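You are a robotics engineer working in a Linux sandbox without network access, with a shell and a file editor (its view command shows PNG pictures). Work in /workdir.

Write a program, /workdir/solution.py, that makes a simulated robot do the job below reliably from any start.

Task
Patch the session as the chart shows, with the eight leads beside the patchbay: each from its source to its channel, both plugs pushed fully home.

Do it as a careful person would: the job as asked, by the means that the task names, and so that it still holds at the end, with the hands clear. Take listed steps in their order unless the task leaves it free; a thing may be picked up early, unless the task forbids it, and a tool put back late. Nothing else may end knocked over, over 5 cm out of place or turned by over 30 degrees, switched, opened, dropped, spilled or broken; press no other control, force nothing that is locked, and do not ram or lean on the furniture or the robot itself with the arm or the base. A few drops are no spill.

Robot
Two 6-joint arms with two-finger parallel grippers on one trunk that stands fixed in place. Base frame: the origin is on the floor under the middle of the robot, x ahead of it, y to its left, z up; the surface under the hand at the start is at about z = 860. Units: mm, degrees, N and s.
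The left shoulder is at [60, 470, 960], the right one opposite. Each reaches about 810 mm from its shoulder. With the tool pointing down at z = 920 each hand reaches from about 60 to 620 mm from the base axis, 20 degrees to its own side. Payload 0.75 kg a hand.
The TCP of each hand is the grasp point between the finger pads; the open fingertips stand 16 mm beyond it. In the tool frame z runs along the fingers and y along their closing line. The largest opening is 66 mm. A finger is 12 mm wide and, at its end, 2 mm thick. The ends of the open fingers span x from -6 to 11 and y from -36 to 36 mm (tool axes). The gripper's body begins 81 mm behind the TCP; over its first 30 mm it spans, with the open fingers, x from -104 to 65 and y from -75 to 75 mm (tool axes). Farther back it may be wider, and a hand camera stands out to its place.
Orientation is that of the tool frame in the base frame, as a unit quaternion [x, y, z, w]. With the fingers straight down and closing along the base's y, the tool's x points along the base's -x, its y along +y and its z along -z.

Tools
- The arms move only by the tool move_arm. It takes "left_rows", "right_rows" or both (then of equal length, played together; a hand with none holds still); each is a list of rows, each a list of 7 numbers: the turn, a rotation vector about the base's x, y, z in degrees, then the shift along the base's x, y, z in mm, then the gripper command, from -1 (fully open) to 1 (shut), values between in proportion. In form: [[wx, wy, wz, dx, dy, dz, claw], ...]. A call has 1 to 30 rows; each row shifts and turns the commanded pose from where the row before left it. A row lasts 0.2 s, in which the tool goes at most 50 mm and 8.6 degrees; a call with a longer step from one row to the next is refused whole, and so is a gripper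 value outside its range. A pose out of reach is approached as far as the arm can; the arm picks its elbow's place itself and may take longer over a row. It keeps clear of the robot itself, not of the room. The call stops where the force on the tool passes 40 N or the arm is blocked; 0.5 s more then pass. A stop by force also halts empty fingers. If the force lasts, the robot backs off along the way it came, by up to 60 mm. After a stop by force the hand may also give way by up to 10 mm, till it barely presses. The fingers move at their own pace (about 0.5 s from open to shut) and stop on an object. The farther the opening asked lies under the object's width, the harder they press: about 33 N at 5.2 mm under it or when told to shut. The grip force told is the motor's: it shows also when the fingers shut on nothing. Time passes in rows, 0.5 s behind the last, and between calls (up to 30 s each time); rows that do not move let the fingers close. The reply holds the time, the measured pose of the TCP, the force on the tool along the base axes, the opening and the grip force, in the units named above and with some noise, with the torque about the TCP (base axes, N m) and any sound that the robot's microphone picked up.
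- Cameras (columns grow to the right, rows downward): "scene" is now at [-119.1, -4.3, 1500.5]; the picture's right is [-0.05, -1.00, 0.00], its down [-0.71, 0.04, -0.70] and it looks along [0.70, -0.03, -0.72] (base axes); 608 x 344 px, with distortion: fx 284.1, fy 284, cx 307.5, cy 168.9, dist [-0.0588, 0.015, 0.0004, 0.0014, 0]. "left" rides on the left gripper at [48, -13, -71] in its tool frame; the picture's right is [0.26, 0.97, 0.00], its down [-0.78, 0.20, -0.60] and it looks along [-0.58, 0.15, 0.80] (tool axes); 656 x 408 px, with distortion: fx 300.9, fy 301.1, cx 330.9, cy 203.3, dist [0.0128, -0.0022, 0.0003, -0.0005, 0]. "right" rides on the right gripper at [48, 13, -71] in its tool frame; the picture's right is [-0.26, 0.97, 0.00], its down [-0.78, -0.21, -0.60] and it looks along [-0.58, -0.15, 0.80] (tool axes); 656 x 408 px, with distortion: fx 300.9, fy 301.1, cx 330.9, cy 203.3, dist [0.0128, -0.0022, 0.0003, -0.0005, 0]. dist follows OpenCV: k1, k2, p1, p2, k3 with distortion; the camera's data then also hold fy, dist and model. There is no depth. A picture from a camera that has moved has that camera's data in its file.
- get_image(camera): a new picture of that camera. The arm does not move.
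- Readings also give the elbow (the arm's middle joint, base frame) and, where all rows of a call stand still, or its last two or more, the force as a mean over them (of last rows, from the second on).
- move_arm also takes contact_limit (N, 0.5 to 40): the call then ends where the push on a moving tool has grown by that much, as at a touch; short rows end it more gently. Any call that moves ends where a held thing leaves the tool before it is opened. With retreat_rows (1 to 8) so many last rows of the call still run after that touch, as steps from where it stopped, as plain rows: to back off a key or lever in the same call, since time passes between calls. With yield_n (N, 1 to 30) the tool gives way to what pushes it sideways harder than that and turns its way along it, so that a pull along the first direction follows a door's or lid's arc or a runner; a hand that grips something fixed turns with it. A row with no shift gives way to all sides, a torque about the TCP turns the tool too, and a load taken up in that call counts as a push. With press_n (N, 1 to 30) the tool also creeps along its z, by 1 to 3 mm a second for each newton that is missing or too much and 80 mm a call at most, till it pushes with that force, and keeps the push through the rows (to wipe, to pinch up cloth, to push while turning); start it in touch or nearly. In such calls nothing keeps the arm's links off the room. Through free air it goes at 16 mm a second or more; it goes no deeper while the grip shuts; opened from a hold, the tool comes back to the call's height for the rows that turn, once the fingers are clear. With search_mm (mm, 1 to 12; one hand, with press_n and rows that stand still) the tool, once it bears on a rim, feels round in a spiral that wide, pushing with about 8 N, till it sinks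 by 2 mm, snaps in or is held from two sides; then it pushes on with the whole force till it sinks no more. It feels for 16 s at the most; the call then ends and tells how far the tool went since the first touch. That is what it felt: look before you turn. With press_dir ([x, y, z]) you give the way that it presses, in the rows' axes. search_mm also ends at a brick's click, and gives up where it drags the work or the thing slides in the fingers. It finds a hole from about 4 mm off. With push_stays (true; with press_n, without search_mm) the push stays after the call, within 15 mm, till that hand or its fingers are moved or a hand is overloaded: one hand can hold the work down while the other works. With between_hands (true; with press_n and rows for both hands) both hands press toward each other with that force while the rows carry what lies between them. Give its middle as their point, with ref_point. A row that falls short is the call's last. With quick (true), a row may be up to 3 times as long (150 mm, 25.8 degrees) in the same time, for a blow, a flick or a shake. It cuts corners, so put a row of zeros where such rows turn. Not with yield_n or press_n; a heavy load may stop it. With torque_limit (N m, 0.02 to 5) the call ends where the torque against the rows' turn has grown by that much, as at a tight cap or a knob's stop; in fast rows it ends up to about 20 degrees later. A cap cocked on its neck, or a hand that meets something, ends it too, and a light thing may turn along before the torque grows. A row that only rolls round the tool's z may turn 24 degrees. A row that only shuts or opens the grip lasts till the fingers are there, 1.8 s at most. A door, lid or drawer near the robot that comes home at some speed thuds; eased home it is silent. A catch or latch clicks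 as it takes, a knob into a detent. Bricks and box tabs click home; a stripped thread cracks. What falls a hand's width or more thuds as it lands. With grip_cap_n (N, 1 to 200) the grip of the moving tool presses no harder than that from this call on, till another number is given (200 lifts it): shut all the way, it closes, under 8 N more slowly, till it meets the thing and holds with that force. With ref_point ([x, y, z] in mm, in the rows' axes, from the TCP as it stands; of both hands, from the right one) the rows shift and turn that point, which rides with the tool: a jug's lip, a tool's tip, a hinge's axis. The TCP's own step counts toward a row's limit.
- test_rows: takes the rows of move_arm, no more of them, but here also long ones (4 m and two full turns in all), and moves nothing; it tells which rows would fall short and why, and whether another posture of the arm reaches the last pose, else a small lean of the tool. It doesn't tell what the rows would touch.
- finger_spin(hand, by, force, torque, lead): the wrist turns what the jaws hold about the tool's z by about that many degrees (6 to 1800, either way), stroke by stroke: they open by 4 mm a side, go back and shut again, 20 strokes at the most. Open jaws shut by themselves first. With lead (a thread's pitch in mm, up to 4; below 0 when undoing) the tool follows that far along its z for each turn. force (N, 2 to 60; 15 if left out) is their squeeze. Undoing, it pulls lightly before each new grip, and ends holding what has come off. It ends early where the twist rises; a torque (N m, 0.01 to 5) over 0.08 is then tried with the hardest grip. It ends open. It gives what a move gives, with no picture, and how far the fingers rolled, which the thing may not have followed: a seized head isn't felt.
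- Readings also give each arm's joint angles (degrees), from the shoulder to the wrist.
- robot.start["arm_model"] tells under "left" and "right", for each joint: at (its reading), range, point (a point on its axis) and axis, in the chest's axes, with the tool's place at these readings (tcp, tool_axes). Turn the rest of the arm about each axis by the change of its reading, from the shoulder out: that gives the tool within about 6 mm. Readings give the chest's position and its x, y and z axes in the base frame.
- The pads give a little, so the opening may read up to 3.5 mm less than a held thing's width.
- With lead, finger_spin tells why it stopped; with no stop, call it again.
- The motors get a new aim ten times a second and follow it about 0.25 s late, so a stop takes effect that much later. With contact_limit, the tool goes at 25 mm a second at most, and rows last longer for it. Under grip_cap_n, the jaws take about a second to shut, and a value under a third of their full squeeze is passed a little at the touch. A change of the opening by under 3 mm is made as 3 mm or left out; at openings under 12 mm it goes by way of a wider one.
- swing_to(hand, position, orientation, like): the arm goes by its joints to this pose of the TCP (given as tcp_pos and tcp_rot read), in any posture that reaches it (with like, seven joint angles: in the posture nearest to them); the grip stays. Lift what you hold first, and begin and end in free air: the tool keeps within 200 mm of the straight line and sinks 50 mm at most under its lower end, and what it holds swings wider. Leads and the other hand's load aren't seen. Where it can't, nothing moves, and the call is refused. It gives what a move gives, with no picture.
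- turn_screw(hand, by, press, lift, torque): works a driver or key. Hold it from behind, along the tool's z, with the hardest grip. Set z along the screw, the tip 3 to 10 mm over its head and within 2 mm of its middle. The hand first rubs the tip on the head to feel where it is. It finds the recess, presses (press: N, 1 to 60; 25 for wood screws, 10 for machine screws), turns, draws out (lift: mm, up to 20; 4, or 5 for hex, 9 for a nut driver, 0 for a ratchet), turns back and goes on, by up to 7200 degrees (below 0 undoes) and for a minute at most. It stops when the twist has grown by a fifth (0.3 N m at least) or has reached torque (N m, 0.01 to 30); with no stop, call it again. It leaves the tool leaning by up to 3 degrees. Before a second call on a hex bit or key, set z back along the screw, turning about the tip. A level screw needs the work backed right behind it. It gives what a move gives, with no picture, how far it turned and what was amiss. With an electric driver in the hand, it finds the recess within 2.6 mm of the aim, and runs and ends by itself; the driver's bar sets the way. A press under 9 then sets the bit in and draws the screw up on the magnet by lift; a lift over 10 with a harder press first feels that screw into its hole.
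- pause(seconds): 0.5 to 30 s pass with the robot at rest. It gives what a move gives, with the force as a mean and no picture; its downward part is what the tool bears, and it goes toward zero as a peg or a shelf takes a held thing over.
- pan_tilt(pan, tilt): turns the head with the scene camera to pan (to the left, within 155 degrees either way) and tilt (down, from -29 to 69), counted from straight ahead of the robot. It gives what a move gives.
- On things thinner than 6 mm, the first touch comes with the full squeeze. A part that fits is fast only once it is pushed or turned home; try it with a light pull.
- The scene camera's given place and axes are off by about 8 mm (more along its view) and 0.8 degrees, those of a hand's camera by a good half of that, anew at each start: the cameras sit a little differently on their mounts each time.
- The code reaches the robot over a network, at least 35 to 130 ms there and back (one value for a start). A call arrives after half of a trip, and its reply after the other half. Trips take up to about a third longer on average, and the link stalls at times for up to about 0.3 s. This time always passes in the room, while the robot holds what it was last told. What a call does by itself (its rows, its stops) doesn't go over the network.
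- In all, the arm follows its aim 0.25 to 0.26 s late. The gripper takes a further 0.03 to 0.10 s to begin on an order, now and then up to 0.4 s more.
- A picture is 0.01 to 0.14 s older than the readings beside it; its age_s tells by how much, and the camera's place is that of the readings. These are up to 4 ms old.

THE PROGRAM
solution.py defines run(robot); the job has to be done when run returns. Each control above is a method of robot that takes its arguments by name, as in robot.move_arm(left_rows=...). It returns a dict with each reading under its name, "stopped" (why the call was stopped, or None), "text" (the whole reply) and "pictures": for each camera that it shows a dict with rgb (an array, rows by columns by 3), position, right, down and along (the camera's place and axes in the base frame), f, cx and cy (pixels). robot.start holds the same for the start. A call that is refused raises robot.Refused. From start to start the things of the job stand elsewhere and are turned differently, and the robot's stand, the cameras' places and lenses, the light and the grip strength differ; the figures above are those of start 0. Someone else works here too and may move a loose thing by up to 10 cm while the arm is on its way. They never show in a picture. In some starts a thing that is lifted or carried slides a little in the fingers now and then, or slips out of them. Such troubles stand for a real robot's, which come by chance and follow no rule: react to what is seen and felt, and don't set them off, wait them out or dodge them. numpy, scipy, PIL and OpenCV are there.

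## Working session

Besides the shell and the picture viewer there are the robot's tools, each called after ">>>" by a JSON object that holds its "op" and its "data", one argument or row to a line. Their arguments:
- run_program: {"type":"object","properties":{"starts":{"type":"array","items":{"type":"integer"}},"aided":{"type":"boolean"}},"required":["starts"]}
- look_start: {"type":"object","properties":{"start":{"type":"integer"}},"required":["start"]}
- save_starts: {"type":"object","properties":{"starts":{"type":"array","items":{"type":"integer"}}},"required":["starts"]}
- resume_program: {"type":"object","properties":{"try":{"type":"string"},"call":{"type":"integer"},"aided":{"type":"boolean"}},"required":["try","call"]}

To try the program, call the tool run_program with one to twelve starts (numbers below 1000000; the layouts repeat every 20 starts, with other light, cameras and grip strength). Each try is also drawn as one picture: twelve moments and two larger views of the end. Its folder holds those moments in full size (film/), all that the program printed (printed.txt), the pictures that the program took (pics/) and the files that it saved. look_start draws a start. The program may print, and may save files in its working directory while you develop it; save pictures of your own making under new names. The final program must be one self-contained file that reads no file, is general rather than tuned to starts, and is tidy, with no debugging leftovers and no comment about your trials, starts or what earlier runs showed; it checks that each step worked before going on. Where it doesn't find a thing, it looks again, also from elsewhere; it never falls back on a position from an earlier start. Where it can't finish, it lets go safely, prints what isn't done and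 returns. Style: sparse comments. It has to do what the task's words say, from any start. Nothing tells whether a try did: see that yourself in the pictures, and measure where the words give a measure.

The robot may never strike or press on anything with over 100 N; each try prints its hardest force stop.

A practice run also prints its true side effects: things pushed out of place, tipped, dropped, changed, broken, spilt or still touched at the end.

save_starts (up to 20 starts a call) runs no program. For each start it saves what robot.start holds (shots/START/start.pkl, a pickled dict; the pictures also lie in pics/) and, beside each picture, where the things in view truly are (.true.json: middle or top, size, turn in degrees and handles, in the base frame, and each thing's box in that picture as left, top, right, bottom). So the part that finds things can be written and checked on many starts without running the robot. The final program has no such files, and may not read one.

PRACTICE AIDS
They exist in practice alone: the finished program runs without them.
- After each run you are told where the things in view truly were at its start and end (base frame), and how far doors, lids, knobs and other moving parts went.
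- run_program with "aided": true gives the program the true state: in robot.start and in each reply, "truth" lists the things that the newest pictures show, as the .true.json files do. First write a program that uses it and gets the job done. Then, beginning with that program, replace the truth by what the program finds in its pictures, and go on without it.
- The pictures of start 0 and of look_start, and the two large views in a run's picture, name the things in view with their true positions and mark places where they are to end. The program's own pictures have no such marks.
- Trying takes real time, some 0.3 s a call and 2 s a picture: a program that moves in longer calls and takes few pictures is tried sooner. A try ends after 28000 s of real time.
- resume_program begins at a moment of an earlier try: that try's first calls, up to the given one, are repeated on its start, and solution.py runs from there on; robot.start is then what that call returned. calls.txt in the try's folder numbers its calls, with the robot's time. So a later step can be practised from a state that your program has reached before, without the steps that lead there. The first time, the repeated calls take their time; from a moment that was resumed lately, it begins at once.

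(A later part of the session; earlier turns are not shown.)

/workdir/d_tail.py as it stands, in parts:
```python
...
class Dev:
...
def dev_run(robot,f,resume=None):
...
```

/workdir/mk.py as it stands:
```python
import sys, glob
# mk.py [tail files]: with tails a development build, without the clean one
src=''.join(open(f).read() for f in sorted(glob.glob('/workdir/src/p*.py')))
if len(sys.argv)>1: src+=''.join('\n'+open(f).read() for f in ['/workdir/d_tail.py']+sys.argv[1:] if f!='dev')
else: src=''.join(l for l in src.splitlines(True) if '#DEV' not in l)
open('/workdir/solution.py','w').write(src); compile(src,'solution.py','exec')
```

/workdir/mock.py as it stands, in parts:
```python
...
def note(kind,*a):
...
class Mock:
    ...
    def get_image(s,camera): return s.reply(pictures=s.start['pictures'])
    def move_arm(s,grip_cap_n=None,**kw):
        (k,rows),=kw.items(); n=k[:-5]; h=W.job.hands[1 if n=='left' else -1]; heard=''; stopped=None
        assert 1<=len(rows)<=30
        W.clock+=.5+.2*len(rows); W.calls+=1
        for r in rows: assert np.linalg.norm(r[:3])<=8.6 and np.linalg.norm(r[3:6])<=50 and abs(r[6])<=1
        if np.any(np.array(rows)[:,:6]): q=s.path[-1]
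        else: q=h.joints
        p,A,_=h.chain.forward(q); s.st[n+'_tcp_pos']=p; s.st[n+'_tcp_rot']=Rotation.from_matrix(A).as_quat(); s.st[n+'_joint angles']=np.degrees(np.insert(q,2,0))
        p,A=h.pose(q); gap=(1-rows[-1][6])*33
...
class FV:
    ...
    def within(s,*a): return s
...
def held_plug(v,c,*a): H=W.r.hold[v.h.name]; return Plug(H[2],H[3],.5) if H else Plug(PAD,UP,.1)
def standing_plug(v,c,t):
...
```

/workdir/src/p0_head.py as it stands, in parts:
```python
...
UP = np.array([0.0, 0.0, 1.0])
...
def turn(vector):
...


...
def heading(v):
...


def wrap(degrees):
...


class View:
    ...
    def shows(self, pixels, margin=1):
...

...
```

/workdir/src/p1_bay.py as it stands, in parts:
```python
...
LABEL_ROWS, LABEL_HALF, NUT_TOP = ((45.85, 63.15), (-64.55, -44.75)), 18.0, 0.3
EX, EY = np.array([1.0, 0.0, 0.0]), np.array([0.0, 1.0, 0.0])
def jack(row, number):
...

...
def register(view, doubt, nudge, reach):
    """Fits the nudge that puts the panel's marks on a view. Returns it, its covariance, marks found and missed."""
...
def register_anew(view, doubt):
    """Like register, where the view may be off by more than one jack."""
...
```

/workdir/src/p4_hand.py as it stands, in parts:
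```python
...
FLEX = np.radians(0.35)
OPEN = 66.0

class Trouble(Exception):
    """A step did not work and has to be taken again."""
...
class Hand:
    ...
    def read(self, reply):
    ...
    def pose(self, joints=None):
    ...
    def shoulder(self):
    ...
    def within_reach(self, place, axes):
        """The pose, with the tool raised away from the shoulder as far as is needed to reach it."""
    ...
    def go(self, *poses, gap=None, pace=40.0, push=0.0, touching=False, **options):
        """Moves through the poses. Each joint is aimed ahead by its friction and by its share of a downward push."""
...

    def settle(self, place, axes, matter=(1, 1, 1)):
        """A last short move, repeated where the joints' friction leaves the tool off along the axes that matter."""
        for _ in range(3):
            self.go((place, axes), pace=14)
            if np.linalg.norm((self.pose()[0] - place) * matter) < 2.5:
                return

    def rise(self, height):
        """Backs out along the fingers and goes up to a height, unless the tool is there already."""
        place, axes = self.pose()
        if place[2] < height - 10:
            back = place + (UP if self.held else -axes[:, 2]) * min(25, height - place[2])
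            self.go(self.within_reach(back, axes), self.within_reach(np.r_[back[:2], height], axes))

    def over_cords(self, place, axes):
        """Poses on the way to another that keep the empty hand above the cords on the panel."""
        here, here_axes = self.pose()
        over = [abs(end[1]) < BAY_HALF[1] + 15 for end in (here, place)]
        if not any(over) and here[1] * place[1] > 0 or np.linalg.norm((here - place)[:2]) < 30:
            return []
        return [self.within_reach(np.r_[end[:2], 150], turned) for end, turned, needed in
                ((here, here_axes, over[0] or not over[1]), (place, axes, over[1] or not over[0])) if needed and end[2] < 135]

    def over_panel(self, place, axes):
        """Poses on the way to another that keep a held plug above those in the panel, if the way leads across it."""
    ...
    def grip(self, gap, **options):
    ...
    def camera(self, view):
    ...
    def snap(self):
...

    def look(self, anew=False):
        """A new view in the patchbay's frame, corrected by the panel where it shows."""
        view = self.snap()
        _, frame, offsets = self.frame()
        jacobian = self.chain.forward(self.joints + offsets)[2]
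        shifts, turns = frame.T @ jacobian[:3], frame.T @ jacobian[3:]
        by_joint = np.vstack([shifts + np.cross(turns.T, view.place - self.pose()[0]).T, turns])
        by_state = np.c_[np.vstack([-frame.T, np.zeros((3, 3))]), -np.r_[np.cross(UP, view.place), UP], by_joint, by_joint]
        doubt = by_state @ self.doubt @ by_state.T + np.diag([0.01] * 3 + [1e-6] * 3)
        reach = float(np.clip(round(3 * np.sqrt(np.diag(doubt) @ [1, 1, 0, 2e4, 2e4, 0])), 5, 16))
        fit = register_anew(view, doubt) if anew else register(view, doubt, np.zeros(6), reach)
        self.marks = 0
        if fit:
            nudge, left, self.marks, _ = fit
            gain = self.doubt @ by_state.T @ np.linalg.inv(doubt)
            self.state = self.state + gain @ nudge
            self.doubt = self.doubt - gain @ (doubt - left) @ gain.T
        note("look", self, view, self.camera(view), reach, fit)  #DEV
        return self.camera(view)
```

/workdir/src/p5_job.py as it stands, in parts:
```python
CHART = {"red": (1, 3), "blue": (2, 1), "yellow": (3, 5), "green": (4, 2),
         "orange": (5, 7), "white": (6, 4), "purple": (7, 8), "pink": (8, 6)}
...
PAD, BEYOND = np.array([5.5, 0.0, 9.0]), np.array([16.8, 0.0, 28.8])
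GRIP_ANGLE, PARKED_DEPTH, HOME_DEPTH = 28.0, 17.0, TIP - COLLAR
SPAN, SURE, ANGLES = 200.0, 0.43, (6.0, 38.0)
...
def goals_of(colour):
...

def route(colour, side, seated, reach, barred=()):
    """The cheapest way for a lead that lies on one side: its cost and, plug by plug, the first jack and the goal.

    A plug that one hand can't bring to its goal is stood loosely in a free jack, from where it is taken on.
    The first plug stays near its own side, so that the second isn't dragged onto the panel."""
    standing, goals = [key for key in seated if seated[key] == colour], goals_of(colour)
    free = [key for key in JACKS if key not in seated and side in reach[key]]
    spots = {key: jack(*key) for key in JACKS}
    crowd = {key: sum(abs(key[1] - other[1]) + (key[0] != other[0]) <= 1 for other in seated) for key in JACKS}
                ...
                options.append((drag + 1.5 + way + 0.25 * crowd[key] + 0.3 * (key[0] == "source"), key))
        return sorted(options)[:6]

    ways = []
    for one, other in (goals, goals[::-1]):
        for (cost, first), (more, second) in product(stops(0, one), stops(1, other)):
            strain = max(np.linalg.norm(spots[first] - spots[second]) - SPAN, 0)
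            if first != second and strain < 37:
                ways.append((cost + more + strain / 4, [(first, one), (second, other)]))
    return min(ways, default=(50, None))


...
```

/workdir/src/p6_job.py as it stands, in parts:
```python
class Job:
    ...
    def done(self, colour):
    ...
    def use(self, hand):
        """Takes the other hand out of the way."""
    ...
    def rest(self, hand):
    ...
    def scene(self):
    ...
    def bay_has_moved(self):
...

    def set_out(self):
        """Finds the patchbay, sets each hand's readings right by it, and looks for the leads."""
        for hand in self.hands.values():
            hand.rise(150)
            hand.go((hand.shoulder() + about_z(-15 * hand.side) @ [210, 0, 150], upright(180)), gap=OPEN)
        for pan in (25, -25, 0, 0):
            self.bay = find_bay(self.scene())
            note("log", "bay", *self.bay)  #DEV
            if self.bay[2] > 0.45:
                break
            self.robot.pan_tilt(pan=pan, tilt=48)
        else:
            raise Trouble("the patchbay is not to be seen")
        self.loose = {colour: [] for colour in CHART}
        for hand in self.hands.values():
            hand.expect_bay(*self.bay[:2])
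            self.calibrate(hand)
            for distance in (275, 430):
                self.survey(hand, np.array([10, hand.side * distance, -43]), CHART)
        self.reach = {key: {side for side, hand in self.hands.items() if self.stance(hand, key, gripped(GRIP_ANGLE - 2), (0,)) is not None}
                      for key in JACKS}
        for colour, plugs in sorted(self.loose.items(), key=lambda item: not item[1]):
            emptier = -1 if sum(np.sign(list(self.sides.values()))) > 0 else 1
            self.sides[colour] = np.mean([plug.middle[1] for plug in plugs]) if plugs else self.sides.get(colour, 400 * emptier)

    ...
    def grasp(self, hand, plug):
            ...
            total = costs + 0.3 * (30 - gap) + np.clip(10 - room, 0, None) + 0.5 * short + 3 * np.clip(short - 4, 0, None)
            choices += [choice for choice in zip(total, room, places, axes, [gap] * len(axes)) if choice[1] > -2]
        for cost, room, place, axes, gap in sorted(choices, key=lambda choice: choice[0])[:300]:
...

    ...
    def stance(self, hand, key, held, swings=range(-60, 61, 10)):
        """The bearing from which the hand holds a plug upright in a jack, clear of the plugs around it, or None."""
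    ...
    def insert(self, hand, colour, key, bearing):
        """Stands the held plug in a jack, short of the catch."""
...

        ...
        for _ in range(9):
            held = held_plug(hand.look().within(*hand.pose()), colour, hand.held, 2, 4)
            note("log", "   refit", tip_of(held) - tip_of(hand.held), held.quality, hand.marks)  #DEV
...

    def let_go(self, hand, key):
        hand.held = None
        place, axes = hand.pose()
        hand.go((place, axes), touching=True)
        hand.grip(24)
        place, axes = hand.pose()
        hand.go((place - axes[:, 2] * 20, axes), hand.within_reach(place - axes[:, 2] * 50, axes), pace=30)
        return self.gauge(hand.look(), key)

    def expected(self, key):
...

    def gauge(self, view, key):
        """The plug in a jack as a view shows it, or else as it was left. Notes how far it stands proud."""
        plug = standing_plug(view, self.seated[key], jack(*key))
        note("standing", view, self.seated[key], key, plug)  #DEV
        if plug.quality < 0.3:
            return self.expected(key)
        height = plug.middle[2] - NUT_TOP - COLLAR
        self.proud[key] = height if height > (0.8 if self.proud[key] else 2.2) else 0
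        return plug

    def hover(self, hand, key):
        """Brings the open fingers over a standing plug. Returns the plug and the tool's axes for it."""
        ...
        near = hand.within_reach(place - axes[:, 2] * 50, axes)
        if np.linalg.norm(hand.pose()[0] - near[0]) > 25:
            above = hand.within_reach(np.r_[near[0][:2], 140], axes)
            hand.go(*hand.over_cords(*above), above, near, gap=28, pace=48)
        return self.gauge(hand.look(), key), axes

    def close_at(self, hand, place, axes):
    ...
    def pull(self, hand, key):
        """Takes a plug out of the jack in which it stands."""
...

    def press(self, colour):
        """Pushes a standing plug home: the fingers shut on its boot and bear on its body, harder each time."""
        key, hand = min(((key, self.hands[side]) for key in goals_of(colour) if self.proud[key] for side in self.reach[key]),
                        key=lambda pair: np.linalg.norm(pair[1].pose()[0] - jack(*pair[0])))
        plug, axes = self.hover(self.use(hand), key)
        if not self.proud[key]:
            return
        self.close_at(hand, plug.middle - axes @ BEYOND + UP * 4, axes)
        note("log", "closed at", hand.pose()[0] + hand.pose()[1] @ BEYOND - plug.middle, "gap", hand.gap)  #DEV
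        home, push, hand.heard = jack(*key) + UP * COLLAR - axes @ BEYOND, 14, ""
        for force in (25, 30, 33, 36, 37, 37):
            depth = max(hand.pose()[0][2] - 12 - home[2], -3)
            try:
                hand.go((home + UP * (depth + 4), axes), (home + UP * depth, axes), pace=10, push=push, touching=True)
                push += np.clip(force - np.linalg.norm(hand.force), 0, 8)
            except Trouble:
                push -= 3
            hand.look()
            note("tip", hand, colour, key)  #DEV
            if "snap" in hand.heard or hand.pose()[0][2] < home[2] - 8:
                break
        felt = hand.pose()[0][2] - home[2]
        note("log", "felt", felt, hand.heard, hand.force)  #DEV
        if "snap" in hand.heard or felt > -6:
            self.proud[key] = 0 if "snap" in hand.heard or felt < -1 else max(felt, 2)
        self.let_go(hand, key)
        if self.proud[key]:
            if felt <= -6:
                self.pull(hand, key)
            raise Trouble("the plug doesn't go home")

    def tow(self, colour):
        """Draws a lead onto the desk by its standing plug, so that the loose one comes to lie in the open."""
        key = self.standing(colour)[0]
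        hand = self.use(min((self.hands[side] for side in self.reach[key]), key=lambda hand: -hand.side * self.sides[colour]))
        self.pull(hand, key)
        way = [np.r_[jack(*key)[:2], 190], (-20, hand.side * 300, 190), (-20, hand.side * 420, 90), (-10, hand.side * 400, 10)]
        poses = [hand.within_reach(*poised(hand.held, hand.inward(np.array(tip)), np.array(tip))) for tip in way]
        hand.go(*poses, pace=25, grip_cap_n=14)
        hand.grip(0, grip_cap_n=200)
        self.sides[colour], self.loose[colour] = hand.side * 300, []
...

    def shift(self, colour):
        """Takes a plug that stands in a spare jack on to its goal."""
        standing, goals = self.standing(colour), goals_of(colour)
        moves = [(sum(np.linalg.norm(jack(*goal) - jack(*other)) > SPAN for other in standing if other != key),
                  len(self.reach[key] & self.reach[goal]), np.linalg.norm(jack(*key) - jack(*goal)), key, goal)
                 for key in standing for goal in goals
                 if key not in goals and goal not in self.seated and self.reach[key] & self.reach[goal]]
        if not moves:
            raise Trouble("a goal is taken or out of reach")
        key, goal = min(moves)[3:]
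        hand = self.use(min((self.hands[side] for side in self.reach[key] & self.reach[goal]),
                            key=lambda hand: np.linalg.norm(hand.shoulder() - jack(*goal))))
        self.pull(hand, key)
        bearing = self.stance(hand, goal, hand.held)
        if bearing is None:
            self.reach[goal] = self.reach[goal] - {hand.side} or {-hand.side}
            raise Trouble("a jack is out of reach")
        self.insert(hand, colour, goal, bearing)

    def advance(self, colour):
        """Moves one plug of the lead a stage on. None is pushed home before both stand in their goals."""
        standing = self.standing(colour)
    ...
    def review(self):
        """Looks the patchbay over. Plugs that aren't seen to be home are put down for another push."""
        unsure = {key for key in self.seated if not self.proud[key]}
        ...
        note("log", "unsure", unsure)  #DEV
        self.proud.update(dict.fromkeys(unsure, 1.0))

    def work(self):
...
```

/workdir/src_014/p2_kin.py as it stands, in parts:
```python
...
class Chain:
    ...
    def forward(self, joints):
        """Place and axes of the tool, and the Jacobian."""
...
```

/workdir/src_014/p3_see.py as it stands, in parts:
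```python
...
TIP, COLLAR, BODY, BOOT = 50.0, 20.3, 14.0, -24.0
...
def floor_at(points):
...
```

View /workdir/v/a.png

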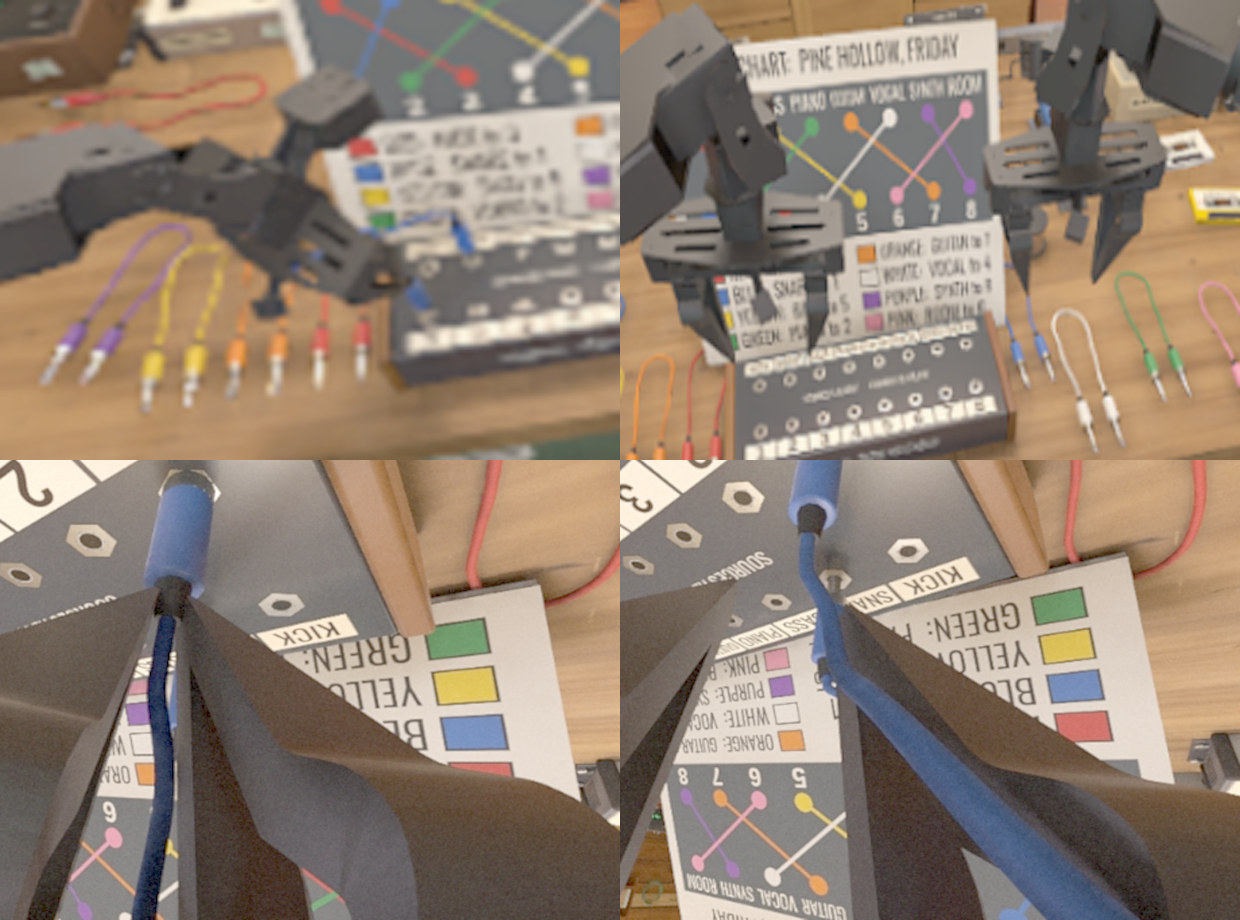

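```bash
cd /workdir && cat > sub.py <<'EOF'
def sub(p,*pairs):
    s=open(p).read()
    for a,b in pairs:
        assert s.count(a)==1,(p,a,s.count(a)); s=s.replace(a,b)
    open(p,'w').write(s)
def method(p,name,new,indent='    '):
    import re
    s=open(p).read(); m=re.search(r'^'+indent+r'def '+name+r'\(.*?(?=^\n*(?:'+indent+r'def |def |class |[A-Z#])|\Z)',s,re.S|re.M); assert m,name
    open(p,'w').write(s[:m.start()]+new.strip('\n')+'\n'+s[m.end():])
EOF
python3 - <<'EOF'
from sub import *
h='src/p4_hand.py'; j='src/p6_job.py'; r='src/p5_job.py'
method(h,'settle','''
    def settle(self, place, axes, matter=(1, 1, 1)):
        """A last short move, repeated where the joints' friction leaves the tool off along the axes that matter."""
        for _ in range(3):
            self.go((place, axes), pace=14)
            if np.linalg.norm((self.pose()[0] - place) * matter) < 2.5 or self.force[2] > 12:
                return

    def withdraw(self):
        """Backs the open fingers out from among the cords. A loop that tugs at a finger's neck is tipped off sideways."""
        place, axes = self.pose()
        way = -axes[:, 2] if axes[2, 2] < -0.7 else UP
        low = place + way * max((72 - place[2]) / way[2], 10)
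        for roll in (0, 45, -45, 60, -60):
            rolled = axes @ turn(EX * np.radians(roll))
            begin = low + (axes - rolled) @ NECK
            with suppress(Trouble):
                if roll:
                    self.go((low, axes), (begin, rolled), pace=30)
                self.go(self.within_reach(begin + way * 10 * bool(roll), rolled), pace=20)
                self.go(self.within_reach(begin + way * 60, rolled), pace=10, contact_limit=7)
                return
            note("log", "SNAG", roll)  #DEV
''')
sub(h,("OPEN = 66.0","OPEN, NECK = 66.0, np.array([0.0, 0.0, -70.0])"),
('''        place, axes = self.pose()
        if place[2] < height - 10:''','''        if not self.held and floor_at(self.pose()[0]) == 0 and self.pose()[0][2] < 100:
            self.withdraw()
        place, axes = self.pose()
        if place[2] < height - 10:'''))
method(h,'look','''
    def look(self, anew=False):
        """A new view in the patchbay's frame, corrected by the panel where it shows. The patchbay may have been jogged."""
        view = self.snap()
        _, frame, offsets = self.frame()
        jacobian = self.chain.forward(self.joints + offsets)[2]
        shifts, turns = frame.T @ jacobian[:3], frame.T @ jacobian[3:]
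        by_joint = np.vstack([shifts + np.cross(turns.T, view.place - self.pose()[0]).T, turns])
        by_state = np.c_[np.vstack([-frame.T, np.zeros((3, 3))]), -np.r_[np.cross(UP, view.place), UP], by_joint, by_joint]
        state, prior, self.marks = self.state, self.doubt, 0
        for jog, needed in ((0.02, 3), (1.0, 10)):
            loosened = prior + np.diag(np.r_[6, 6, 0, 0.025, np.zeros(12)] * jog) ** 2
            doubt = by_state @ loosened @ by_state.T + np.diag([0.01] * 3 + [1e-6] * 3)
            reach = float(np.clip(round(3 * np.sqrt(np.diag(doubt) @ [1, 1, 0, 2e4, 2e4, 0])), 5, 16))
            fit = register_anew(view, doubt) if anew else register(view, doubt, np.zeros(6), reach)
            if fit and fit[2] >= max(needed, 1.5 * self.marks + 2):
                nudge, left, self.marks, missed = fit
                gain = loosened @ by_state.T @ np.linalg.inv(doubt)
                self.state, self.doubt = state + gain @ nudge, loosened - gain @ (doubt - left) @ gain.T
                note("log", "   look jogged", fit[2:]) if jog == 1 else None  #DEV
                if self.marks > 0.4 * missed:
                    break
        note("look", self, view, self.camera(view), reach, self.marks and (0, 0, self.marks, missed))  #DEV
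        return self.camera(view)
''')
sub(r,('''def route(''','''def winding(way):
    """By how many degrees a cord winds round the hand while its plugs, one after the other, go from jack to jack."""
    (first, one), (second, other) = way
    return sum(abs(wrap(heading(jack(*fixed) - jack(*end)) - heading(jack(*fixed) - jack(*start))))
               for start, end, fixed in ((first, one, second), (second, other, one)))


def route('''),
('''                ways.append((cost + more + strain / 4, [(first, one), (second, other)]))''',
'''                way = [(first, one), (second, other)]
                ways.append((cost + more + strain / 4 + min(winding(way), winding(way[::-1])) / 120, way))'''))
sub(j,('''    def set_out(self):''','''    def look(self, hand):
        view = hand.look()
        if hand.marks < 6 and self.bay_has_moved():
            raise Trouble("the patchbay has moved")
        return view

    def set_out(self):'''),
("held = held_plug(hand.look().within(*hand.pose()), colour, hand.held, 2, 4)","held = held_plug(self.look(hand).within(*hand.pose()), colour, hand.held, 2, 4)"),
("if choice[1] > -2]","if choice[1] > 0]"))
method(j,'let_go','''
    def let_go(self, hand, key):
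        hand.held = None
        hand.go(hand.pose(), touching=True)
        hand.grip(24)
        hand.withdraw()
        self.gauge(hand.look(), key)
''')
method(j,'gauge','''
    def gauge(self, view, key):
        """The plug in a jack as a view shows it, or else as it was left. Notes how far it stands proud."""
        plug = standing_plug(view, self.seated[key], jack(*key))
        note("standing", view, self.seated[key], key, plug)  #DEV
        height = plug.middle[2] - NUT_TOP - COLLAR
        if plug.quality > 0.3 or plug.quality > 0.22 and height > 5:
            self.proud[key] = height if height > (0.8 if self.proud[key] else 2.5) else 0
        return plug if plug.quality > 0.22 else self.expected(key)
''')
sub(j,('''        if np.linalg.norm(hand.pose()[0] - near[0]) > 25:
            above = hand.within_reach(np.r_[near[0][:2], 140], axes)
            hand.go(*hand.over_cords(*above), above, near, gap=28, pace=48)
        return self.gauge(hand.look(), key), axes''','''        above = hand.within_reach(np.r_[near[0][:2], 140], axes)
        detour = [*hand.over_cords(*above), above] if np.linalg.norm(hand.pose()[0] - near[0]) > 55 else []
        hand.go(*detour, near, gap=28, pace=48)
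        return self.gauge(self.look(hand), key), axes'''))
method(j,'press','''
    def press(self, colour):
        """Pushes a standing plug home: the fingers shut on its boot and bear on its body."""
        key, hand = min(((key, self.hands[side]) for key in goals_of(colour) if self.proud[key] for side in self.reach[key]),
                        key=lambda pair: np.linalg.norm(pair[1].pose()[0] - jack(*pair[0])))
        plug, axes = self.hover(self.use(hand), key)
        if not self.proud[key]:
            return hand.withdraw()
        self.close_at(hand, plug.middle - axes @ BEYOND + UP * 4, axes)
        note("log", "closed at", hand.pose()[0] + hand.pose()[1] @ BEYOND - plug.middle, "gap", hand.gap)  #DEV
        home, again = jack(*key) + UP * COLLAR - axes @ BEYOND, self.proud[key] == DOUBTED
        snapped = self.bear_down(hand, home, axes, (27, 31) if again else (25, 28, 31, 34, 36, 38, 39, 40))
        felt = hand.pose()[0][2] - home[2]
        note("log", "felt", felt, snapped, hand.force)  #DEV
        if snapped or felt > -6:
            self.proud[key] = 0 if snapped or again and felt < 5 else max(felt - 2, 2)
        self.let_go(hand, key)
        if self.proud[key]:
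            if felt <= -6:
                self.pull(hand, key)
            raise Trouble("the plug doesn't go home")

    def bear_down(self, hand, home, axes, forces):
        """Pushes harder each time till the plug snaps in. One that binds on the way is rocked instead."""
        snaps, push, aside, binds = hand.heard.count("snap"), 12, np.zeros(3), False
        for force in forces:
            before = hand.pose()[0][2] - home[2]
            aim = home + aside + UP * max(before - 12, -1)
            steps = [2 * EX, 2 * EY, -2 * EX, -2 * EY] if binds else [UP * 3]
            with suppress(Trouble):
                hand.go(*[(aim + step, axes) for step in [*steps, 0]], pace=10, push=push, touching=True)
                push += 5
            felt = np.linalg.norm(hand.force)
            hand.look()
            off = hand.pose()[0] - home
            note("log", "   pushed", off, round(push), aside, binds)  #DEV
            if hand.heard.count("snap") > snaps or off[2] < -8:
                break
            binds = off[2] > max(7.5, before - 2)
            aside = np.clip(aside - 0.7 * off * [1, 1, 0], -4, 4)
            push += np.clip((min(force, 28) if binds else force) - felt, -10, 8) - 5 if felt > 8 else -5
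        return hand.heard.count("snap") > snaps
''')
method(j,'shift','''
    def shift(self, colour):
        """Takes a plug that stands in a spare jack on to its goal."""
        standing, goals, moves = self.standing(colour), goals_of(colour), []
        for key, (goal, other_goal) in product(standing, (goals, goals[::-1])):
            if key not in goals and goal not in self.seated and self.reach[key] & self.reach[goal]:
                other = next((other for other in standing if other != key), other_goal)
                cost = winding([(key, goal), (other, other_goal)]) + 3 * max(np.linalg.norm(jack(*goal) - jack(*other)) - SPAN, 0)
                moves.append((cost + 300 * (not self.reach[other] & self.reach[other_goal]), key, goal))
        if not moves:
            raise Trouble("a goal is taken or out of reach")
        _, key, goal = min(moves)
        hand = self.use(min((self.hands[side] for side in self.reach[key] & self.reach[goal]),
                            key=lambda hand: np.linalg.norm(hand.shoulder() - jack(*goal))))
        self.pull(hand, key)
        bearing = self.stance(hand, goal, hand.held)
        if bearing is None:
            self.reach[goal] = self.reach[goal] - {hand.side} or {-hand.side}
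            raise Trouble("a jack is out of reach")
        self.insert(hand, colour, goal, bearing)
''')
sub(j,('''        self.proud.update(dict.fromkeys(unsure, 1.0))''','''        if any("pop" in hand.heard for hand in self.hands.values()):
            self.proud.update(dict.fromkeys(unsure, DOUBTED))'''),
('''"""Looks the patchbay over. Plugs that aren't seen to be home are put down for another push."""''','''"""Looks the patchbay over. If a plug was heard to come out, those that can't be seen are put down for another push."""'''))
sub(r,("GRIP_ANGLE, PARKED_DEPTH, HOME_DEPTH = 28.0, 17.0, TIP - COLLAR","GRIP_ANGLE, PARKED_DEPTH, HOME_DEPTH, DOUBTED = 28.0, 17.0, TIP - COLLAR, 0.5"))
sub('mock.py',("def move_arm(s,grip_cap_n=None,**kw):","def move_arm(s,grip_cap_n=None,contact_limit=None,**kw):"))
EOF
sed -n '/def bear_down/,/def tow/p' src/p6_job.py
```

```text
    def bear_down(self, hand, home, axes, forces):
        """Pushes harder each time till the plug snaps in. One that binds on the way is rocked instead."""
        snaps, push, aside, binds = hand.heard.count("snap"), 12, np.zeros(3), False
        for force in forces:
            before = hand.pose()[0][2] - home[2]
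            aim = home + aside + UP * max(before - 12, -1)
            steps = [2 * EX, 2 * EY, -2 * EX, -2 * EY] if binds else [UP * 3]
            with suppress(Trouble):
                hand.go(*[(aim + step, axes) for step in [*steps, 0]], pace=10, push=push, touching=True)
                push += 5
            felt = np.linalg.norm(hand.force)
            hand.look()
            off = hand.pose()[0] - home
            note("log", "   pushed", off, round(push), aside, binds)  #DEV
            if hand.heard.count("snap") > snaps or off[2] < -8:
                break
            binds = off[2] > max(7.5, before - 2)
            aside = np.clip(aside - 0.7 * off * [1, 1, 0], -4, 4)
            push += np.clip((min(force, 28) if binds else force) - felt, -10, 8) - 5 if felt > 8 else -5
        return hand.heard.count("snap") > snaps

    def tow(self, colour):
```

```bash
cd /workdir && python3 - <<'EOF'
from sub import *
j='src/p6_job.py'
method(j,'bear_down','''
    def bear_down(self, hand, home, axes, forces):
        """Pushes harder each time till the plug snaps in. One that binds on the way is rocked instead."""
        snaps, push, aside, binds = hand.heard.count("snap"), 12, np.zeros(3), False
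        for force in forces:
            before = hand.pose()[0][2] - home[2]
            aim = home + aside + UP * max(before - 12, -1)
            steps = [2 * EX, 2 * EY, -2 * EX, -2 * EY] if binds else [UP * 3]
            try:
                hand.go(*[(aim + step, axes) for step in [*steps, 0]], pace=10, push=push, touching=True)
                felt = np.linalg.norm(hand.force)
            except Trouble:
                felt = 43
            hand.look()
            off = hand.pose()[0] - home
            note("log", "   pushed", off, round(push), aside, binds)  #DEV
            if hand.heard.count("snap") > snaps or off[2] < -8:
                break
            binds = off[2] > max(7.5, before - 2)
            aside = np.clip(aside - 0.7 * off * [1, 1, 0], -4, 4)
            push += np.clip((min(force, 28) if binds else force) - felt, -10, 8 if binds or off[2] < 7.5 else 0)
        return hand.heard.count("snap") > snaps
''')
EOF
cat > e.py <<'EOF'
def exp(job):
    Dev.most=12; Dev.until=1250
    job.work()
    for hand in job.hands.values(): job.rest(hand)
    job.scene(); print([c for c in CHART if not job.done(c)], Dev.troubles)
def run(robot): dev_run(robot,exp)
EOF
python3 mk.py e.py; (python3 mock.py 0 1 2 5 7  > /tmp/m1.txt 2>&1 & python3 mock.py s 10 11 13 17 19 > /tmp/m2.txt 2>&1; wait); cut -c1-100 /tmp/m1.txt /tmp/m2.txt | head -70
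```

```text
0 OK 8 clock 807 calls 494 cpu 15 [(30, 17), (30, 19), (30, 13), (30, 15), (30, 19), (30, 19), (30, 
1 OK 8 clock 812 calls 493 cpu 16 [(30, 17), (30, 10), (30, 19), (30, 11), (30, 19), (30, 19), (30, 
2 OK 8 clock 822 calls 509 cpu 15 [(30, 19), (30, 21), (20, 10), (30, 19), (30, 21), (30, 19), (30, 
5 OK 8 clock 872 calls 550 cpu 15 [(30, 19), (30, 12), (30, 19), (0, 9), (30, 19), (10, 8), (30, 19)
7 OK 8 clock 853 calls 537 cpu 16 [(20, 13), (30, 12), (30, 19), (30, 10), (30, 19), (30, 19), (30, 
10 OK 8 clock 818 calls 507 cpu 15 [(30, 19), (30, 19), (30, 3), (20, 9), (20, 10), (30, 13), (20, 1
    379 TROUBLE the arm was stopped
    512 TROUBLE the arm was stopped
    593 TROUBLE the arm was stopped
    614 TROUBLE the arm was stopped
11 OK 8 clock 922 calls 555 cpu 18 [(30, 17), (30, 11), (20, 10), (30, 21), (30, 19), (30, 19), (30,
13 OK 8 clock 852 calls 536 cpu 15 [(30, 19), (30, 12), (30, 19), (30, 10), (30, 19), (30, 19), (30,
    43 TROUBLE the arm was stopped
    321 TROUBLE the arm was stopped
    484 TROUBLE the arm was stopped
    695 TROUBLE the arm was stopped
17 OK 8 clock 943 calls 568 cpu 18 [(20, 9), (20, 9), (30, 12), (30, 19), (30, 10), (30, 19), (30, 1
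    602 TROUBLE the arm was stopped
19 OK 8 clock 924 calls 571 cpu 17 [(30, 17), (30, 10), (30, 19), (30, 12), (30, 19), (30, 19), (30,
```

>>> {"op": "run_program", "data": {
  "starts": [2,5,10,13],
  "aided": true
}}

```text
start 2: the program ran to its end; ended at 357 s after 255 calls; force stops 0; side effects: patch red lead a is still touched; patch red lead b is still touched; patch red lead a does not stay where it was left; picture: runs/016_start2/film.png
truly, at the start (base frame, mm): red patch lead middle [407.0, 300.0, 863.0]; red patch plug middle [301.0, 318.0, 866.0], turned 90.0 degrees; red patch plug middle [301.0, 282.0, 866.0], turned 90.0 degrees; blue patch lead middle [400.0, -158.0, 863.0]; blue patch plug middle [293.0, -150.0, 866.0], turned 95.0 degrees; blue patch plug middle [296.0, -186.0, 866.0], turned 95.0 degrees; yellow patch lead middle [413.0, 448.0, 863.0]; yellow patch plug middle [306.0, 464.0, 866.0], turned 91.0 degrees; yellow patch plug middle [306.0, 428.0, 866.0], turned 91.0 degrees; green patch lead middle [408.0, -324.0, 863.0]; green patch plug middle [301.0, -306.0, 866.0], turned 90.0 degrees; green patch plug middle [301.0, -342.0, 866.0], turned 90.0 degrees; orange patch lead middle [413.0, 375.0, 863.0]; orange patch plug middle [307.0, 394.0, 866.0], turned 90.0 degrees; orange patch plug middle [307.0, 358.0, 866.0], turned 90.0 degrees; white patch lead middle [407.0, -252.0, 863.0]
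truly, at the end (base frame, mm): red patch lead middle [413.0, 311.0, 863.0]; red patch plug middle [307.0, 334.0, 867.0], turned -95.0 degrees; red patch plug middle [315.0, 320.0, 866.0], turned 83.0 degrees; blue patch lead middle [294.0, 8.0, 916.0]; blue patch plug middle [260.0, -56.0, 868.0], turned 91.0 degrees; blue patch plug middle [279.0, 82.0, 929.0], turned 86.0 degrees; yellow patch lead middle [413.0, 448.0, 863.0]; yellow patch plug middle [306.0, 464.0, 866.0], turned 91.0 degrees; yellow patch plug middle [306.0, 428.0, 866.0], turned 91.0 degrees; green patch lead middle [408.0, -324.0, 863.0]; green patch plug middle [301.0, -306.0, 866.0], turned 90.0 degrees; green patch plug middle [301.0, -342.0, 866.0], turned 90.0 degrees; orange patch lead middle [413.0, 376.0, 863.0]; orange patch plug middle [307.0, 394.0, 866.0], turned 90.0 degrees; orange patch plug middle [307.0, 360.0, 866.0], turned 89.0 degrees; white patch lead middle [414.0, -238.0, 863.0]
^^^^^^^^^^^^^^^
  File "solution.py", line 1503, in exp
    job.work()
    ~~~~~~~~^^
  File "solution.py", line 1389, in work
    self.patch_all(order)
    ~~~~~~~~~~~~~~^^^^^^^
  File "solution.py", line 1397, in patch_all
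    self.patch(colour)
    ~~~~~~~~~~^^^^^^^^
  File "solution.py", line 1364, in patch
    note("log", "TROUBLE", trouble)  #DEV
    ~~~~^^^^^^^^^^^^^^^^^^^^^^^^^^^
  File "solution.py", line 1445, in note
    if Dev.troubles>=Dev.most: raise RuntimeError('enough troubles')
                               ^^^^^^^^^^^^^^^^^^^^^^^^^^^^^^^^^^^^^
RuntimeError: enough troubles

start 5: the program ran to its end; ended at 1250 s after 1023 calls; force stops 5, the hardest at 40 N; side effects: patch pink lead a is still touched; patch pink lead is still touched; picture: runs/016_start5/film.png
truly, at the start (base frame, mm): red patch lead middle [499.0, 118.0, 885.0]; red patch plug middle [402.0, 147.0, 866.0], turned 85.0 degrees; red patch plug middle [399.0, 111.0, 866.0], turned 85.0 degrees; blue patch lead middle [508.0, -320.0, 863.0]; blue patch plug middle [401.0, -308.0, 866.0], turned 93.0 degrees; blue patch plug middle [403.0, -344.0, 866.0], turned 93.0 degrees; yellow patch lead middle [507.0, 295.0, 865.0]; yellow patch plug middle [401.0, 312.0, 866.0], turned 90.0 degrees; yellow patch plug middle [401.0, 276.0, 866.0], turned 90.0 degrees; green patch lead middle [507.0, -474.0, 863.0]; green patch plug middle [401.0, -456.0, 866.0], turned 90.0 degrees; green patch plug middle [401.0, -492.0, 866.0], turned 90.0 degrees; orange patch lead middle [474.0, 222.0, 863.0]; orange patch plug middle [367.0, 236.0, 866.0], turned 92.0 degrees; orange patch plug middle [368.0, 200.0, 866.0], turned 92.0 degrees; white patch lead middle [507.0, -402.0, 863.0]
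truly, at the end (base frame, mm): red patch lead middle [405.0, 1.0, 947.0]; red patch plug middle [420.0, 23.0, 916.0], turned -28.0 degrees; red patch plug middle [354.0, -48.0, 916.0], turned 120.0 degrees; blue patch lead middle [355.0, 6.0, 968.0]; blue patch plug middle [360.0, 28.0, 916.0], turned -106.0 degrees; blue patch plug middle [417.0, -15.0, 916.0], turned 43.0 degrees; yellow patch lead middle [355.0, -83.0, 958.0]; yellow patch plug middle [414.0, -53.0, 916.0], turned -24.0 degrees; yellow patch plug middle [348.0, -124.0, 916.0], turned 157.0 degrees; green patch lead middle [399.0, -63.0, 975.0]; green patch plug middle [357.0, -10.0, 916.0], turned -175.0 degrees; green patch plug middle [411.0, -91.0, 916.0], turned 41.0 degrees; orange patch lead middle [362.0, -169.0, 947.0]; orange patch plug middle [408.0, -129.0, 916.0], turned -58.0 degrees; orange patch plug middle [342.0, -199.0, 916.0], turned 141.0 degrees; white patch lead middle [364.0, -91.0, 970.0]
n bear_down
    hand.go(*[(aim + step, axes) for step in [*steps, 0]], pace=10, push=push, touching=True)
    ~~~~~~~^^^^^^^^^^^^^^^^^^^^^^^^^^^^^^^^^^^^^^^^^^^^^^^^^^^^^^^^^^^^^^^^^^^^^^^^^^^^^^^^^^
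  File "solution.py", line 602, in go
    reply = self.play(rows[first:first + 30], **options)
  File "solution.py", line 657, in play
    reply = self.robot.move_arm(**{self.name + "_rows": rows}, **options)
  File "solution.py", line 1428, in call
    if Dev.clock>Dev.until: raise RuntimeError('out of time')
                            ^^^^^^^^^^^^^^^^^^^^^^^^^^^^^^^^^
RuntimeError: out of time

start 10: the program ran to its end; ended at 1251 s after 1070 calls; force stops 4, the hardest at 40 N; side effects: patch purple lead a is still touched; patch purple lead is still touched; picture: runs/016_start10/film.png
truly, at the start (base frame, mm): red patch lead middle [457.0, 249.0, 863.0]; red patch plug middle [351.0, 268.0, 866.0], turned 90.0 degrees; red patch plug middle [351.0, 232.0, 866.0], turned 90.0 degrees; blue patch lead middle [510.0, -193.0, 864.0]; blue patch plug middle [403.0, -180.0, 866.0], turned 93.0 degrees; blue patch plug middle [406.0, -215.0, 866.0], turned 95.0 degrees; yellow patch lead middle [457.0, 394.0, 863.0]; yellow patch plug middle [351.0, 412.0, 866.0], turned 90.0 degrees; yellow patch plug middle [351.0, 376.0, 866.0], turned 90.0 degrees; green patch lead middle [457.0, -374.0, 863.0]; green patch plug middle [351.0, -356.0, 866.0], turned 90.0 degrees; green patch plug middle [351.0, -392.0, 866.0], turned 90.0 degrees; orange patch lead middle [457.0, 322.0, 863.0]; orange patch plug middle [351.0, 340.0, 866.0], turned 90.0 degrees; orange patch plug middle [351.0, 304.0, 866.0], turned 90.0 degrees; white patch lead middle [410.0, -263.0, 863.0]
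truly, at the end (base frame, mm): red patch lead middle [368.0, 136.0, 935.0]; red patch plug middle [405.0, 153.0, 916.0], turned -5.0 degrees; red patch plug middle [346.0, 76.0, 917.0], turned 146.0 degrees; blue patch lead middle [384.0, 128.0, 955.0]; blue patch plug middle [345.0, 152.0, 917.0], turned -83.0 degrees; blue patch plug middle [406.0, 115.0, 916.0], turned 48.0 degrees; yellow patch lead middle [361.0, 9.0, 951.0]; yellow patch plug middle [406.0, 77.0, 916.0], turned 2.0 degrees; yellow patch plug middle [347.0, 0.0, 916.0], turned 172.0 degrees; green patch lead middle [405.0, 63.0, 958.0]; green patch plug middle [407.0, 39.0, 916.0], turned -92.0 degrees; green patch plug middle [346.0, 114.0, 920.0], turned 81.0 degrees; orange patch lead middle [379.0, -3.0, 955.0]; orange patch plug middle [407.0, 1.0, 916.0], turned 3.0 degrees; orange patch plug middle [348.0, -76.0, 916.0], turned 175.0 degrees; white patch lead middle [362.0, 21.0, 948.0]
ng)
           ~~~~~~~~~~~^^^^^^^^^^^^^^^^^^^^^^^^^^^^
  File "solution.py", line 1163, in insert
    hand.go(at(3.5), pace=10, touching=off[2] < 1)
    ~~~~~~~^^^^^^^^^^^^^^^^^^^^^^^^^^^^^^^^^^^^^^^
  File "solution.py", line 602, in go
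    reply = self.play(rows[first:first + 30], **options)
  File "solution.py", line 657, in play
    reply = self.robot.move_arm(**{self.name + "_rows": rows}, **options)
  File "solution.py", line 1428, in call
    if Dev.clock>Dev.until: raise RuntimeError('out of time')
                            ^^^^^^^^^^^^^^^^^^^^^^^^^^^^^^^^^
RuntimeError: out of time

start 13: the program ran to its end; ended at 728 s after 537 calls; force stops 1, the hardest at 40 N; side effects: none; picture: runs/016_start13/film.png
truly, at the start (base frame, mm): red patch lead middle [423.0, 137.0, 863.0]; red patch plug middle [323.0, 151.0, 866.0], turned 93.0 degrees; red patch plug middle [324.0, 115.0, 866.0], turned 93.0 degrees; blue patch lead middle [469.0, -319.0, 863.0]; blue patch plug middle [363.0, -305.0, 866.0], turned 92.0 degrees; blue patch plug middle [364.0, -341.0, 866.0], turned 92.0 degrees; yellow patch lead middle [457.0, 294.0, 863.0]; yellow patch plug middle [351.0, 312.0, 866.0], turned 90.0 degrees; yellow patch plug middle [351.0, 276.0, 866.0], turned 90.0 degrees; green patch lead middle [458.0, -474.0, 863.0]; green patch plug middle [351.0, -456.0, 866.0], turned 90.0 degrees; green patch plug middle [351.0, -492.0, 866.0], turned 90.0 degrees; orange patch lead middle [458.0, 202.0, 863.0]; orange patch plug middle [353.0, 224.0, 866.0], turned 88.0 degrees; orange patch plug middle [351.0, 188.0, 866.0], turned 88.0 degrees; white patch lead middle [427.0, -389.0, 863.0]
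truly, at the end (base frame, mm): red patch lead middle [288.0, -13.0, 948.0]; red patch plug middle [298.0, 13.0, 916.0], turned -15.0 degrees; red patch plug middle [255.0, -74.0, 916.0], turned -16.0 degrees; blue patch lead middle [465.0, -317.0, 863.0]; blue patch plug middle [358.0, -329.0, 867.0], turned 103.0 degrees; blue patch plug middle [364.0, -341.0, 866.0], turned 94.0 degrees; yellow patch lead middle [286.0, -138.0, 961.0]; yellow patch plug middle [313.0, -62.0, 916.0], turned 0.0 degrees; yellow patch plug middle [270.0, -148.0, 916.0], turned 174.0 degrees; green patch lead middle [458.0, -474.0, 863.0]; green patch plug middle [351.0, -456.0, 866.0], turned 90.0 degrees; green patch plug middle [351.0, -492.0, 866.0], turned 90.0 degrees; orange patch lead middle [263.0, -165.0, 956.0]; orange patch plug middle [329.0, -136.0, 916.0], turned -60.0 degrees; orange patch plug middle [286.0, -223.0, 916.0], turned 108.0 degrees; white patch lead middle [427.0, -389.0, 863.0]
^^^^^^^^^^^^^^^
  File "solution.py", line 1503, in exp
    job.work()
    ~~~~~~~~^^
  File "solution.py", line 1389, in work
    self.patch_all(order)
    ~~~~~~~~~~~~~~^^^^^^^
  File "solution.py", line 1397, in patch_all
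    self.patch(colour)
    ~~~~~~~~~~^^^^^^^^
  File "solution.py", line 1364, in patch
    note("log", "TROUBLE", trouble)  #DEV
    ~~~~^^^^^^^^^^^^^^^^^^^^^^^^^^^
  File "solution.py", line 1445, in note
    if Dev.troubles>=Dev.most: raise RuntimeError('enough troubles')
                               ^^^^^^^^^^^^^^^^^^^^^^^^^^^^^^^^^^^^^
RuntimeError: enough troubles
```

```bash
cd /workdir; cat > sm.sh <<'EOF'
#!/bin/bash
# sm.sh run : troubles, snags and finished leads
awk '/TROUBLE|SNAG|order|unsure|real/ {print} /== point/ { if ($5!=c) {print $1,$2,"LEAD",$5; c=$5} last=$0 } END {print last}' runs/$1/log.txt | tr -d "'" | sed 's/  */ /g; s/TROUBLE/!/' | cut -c1-${W:-230} | paste -sd' ' | fold -w 4000
EOF
chmod +x sm.sh; for s in 2 5 10 13; do echo "== $s"; ./sm.sh 016_start$s; done
```

```text
== 2
[21 34] order (blue, red, white, green, orange, pink, yellow, purple) {1: s1s2s3s4s5s6s7s8c1c2c3c4c5c6c7c8, -1: s4s5s6s7s8c3c4c5c6c7c8} [21 34] LEAD start [29 45] LEAD blue [60 89] ! the arm was stopped [121 162] ! the plug doesnt enter [178 243] SNAG 0 [181 248] SNAG 45 [191 262] ! a plug is not where it was [197 271] ! a plug is not where it was [203 279] ! a plug is not where it was [209 287] ! a plug is not where it was [215 295] ! a plug is not where it was [221 303] ! a plug is not where it was [227 312] ! a plug is not where it was [233 320] ! a plug is not where it was [245 339] ! the fingers missed the plug [248 342] LEAD red [255 357] ! the fingers missed the plug  self.patch_all(order)  note("log", "!", trouble) #DEV [255 357] real 1722.0 [248 342] == point red {c6: bl12}
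== 5
[21 36] order (red, orange, yellow, purple, blue, white, green, pink) {1: s1s2s3c1c2c3c4, -1: s1s2s3s4s5s6s7s8c1c2c3c4c5c6c7c8} [21 36] LEAD start [29 47] LEAD red [94 132] SNAG 0 [97 136] SNAG 45 [125 170] LEAD orange [173 234] SNAG 0 [264 334] ! the plug doesnt go home [295 365] LEAD yellow [408 491] ! a plug is not where it was [410 493] LEAD purple [465 570] SNAG 0 [468 575] SNAG 45 [468 575] SNAG -45 [470 581] SNAG 60 [470 581] SNAG -60 [473 583] ! the arm was stopped [568 685] LEAD blue [665 813] LEAD white [701 865] ! the plug cant be seen in the fingers [806 1009] LEAD green [887 1109] LEAD pink [960 1197] ! the plug doesnt go home [987 1220] ! the plug doesnt go home [1014 1243] ! the plug doesnt go home  self.patch_all(order) [1023 1250] real 9800.36 [1015 1243] == point pink {s1: re0, c3: re0, c7: or0, s5: or0, s3: ye0, c5: ye0, s7: pu0, c8: pu0, c1: bl0, s2: bl0, s6: wh0, c4: wh0, s4: gr0, c2: gr0, s8: pi13, c6: pi5}
== 10
[21 34] order (blue, red, white, green, orange, pink, yellow, purple) {1: s1s2s3s4s5s6s7c1c2c3c4c5c6c7c8, -1: s4s5s6s7s8c3c4c5c6c7c8} [21 34] LEAD start [31 49] LEAD blue [146 187] ! the plug doesnt go home [187 226] LEAD red [280 340] ! the plug doesnt go home [307 365] ! the plug doesnt go home [340 401] LEAD white [423 503] LEAD green [522 616] ! the plug doesnt go home [549 638] ! the plug doesnt go home [597 684] SNAG 0 [600 689] SNAG 45 [604 696] ! the plug doesnt go home [632 728] ! the plug doesnt go home [659 758] LEAD orange [730 843] ! the plug doesnt go home [750 861] SNAG 0 [777 893] LEAD pink [867 1001] LEAD yellow [960 1110] ! the plug doesnt go home [981 1132] LEAD purple [1010 1160] SNAG 0 [1013 1166] SNAG 45 [1013 1166] SNAG -45 [1027 1190] ! the arm was stopped [1030 1193] SNAG 0 [1030 1193] SNAG 45 [1038 1205] ! a plug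 is not where it was [1040 1208] SNAG 0 [1040 1208] SNAG 45 [1043 1213] SNAG -45 [1043 1213] SNAG 60  self.patch_all(order) [1070 1251] real 10248.99 [1064 1244] == point purple {c1: bl0, s2: bl0, s1: re0, c3: re0, s6: wh0, c4: wh0, s4: gr0, c2: gr0, s5: or0, c7: or0, s8: pi0, c6: pi0, s3: ye0, c5: ye0}
== 13
[21 33] order (orange, yellow, red, purple, blue, white, green, pink) {1: s1s2s3s4c1c2c3c4c5, -1: s1s2s3s4s5s6s7s8c1c2c3c4c5c6c7c8} [21 33] LEAD start [29 46] LEAD orange [82 119] ! the arm was stopped [166 210] LEAD yellow [243 306] ! the plug doesnt go home [259 321] SNAG 0 [304 374] SNAG 0 [307 380] SNAG 45 [307 380] SNAG -45 [311 388] ! the plug doesnt go home [358 462] SNAG 0 [358 462] SNAG 45 [361 467] SNAG -45 [361 467] SNAG 60 [365 475] ! the plug doesnt go home [394 508] LEAD red [433 575] ! the plug cant be seen in the fingers [484 668] SNAG 0 [529 720] ! no plug of the lead can be gripped [530 720] LEAD purple [532 723] ! no plug of the lead can be gripped [533 723] ! no plug of the lead can be gripped [534 723] ! no plug of the lead can be gripped [535 723] ! no plug of the lead can be gripped [536 723] ! no plug of the lead can be gripped [537 723] ! no plug of the lead can be gripped  self.patch_all(order)  note("log", "!", trouble) #DEV [537 723] real 4506.1 [537 723] == point purple {c7: or0, s5: or0, s3: ye0, c5: ye0, s1: re0, c3: re0}
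```

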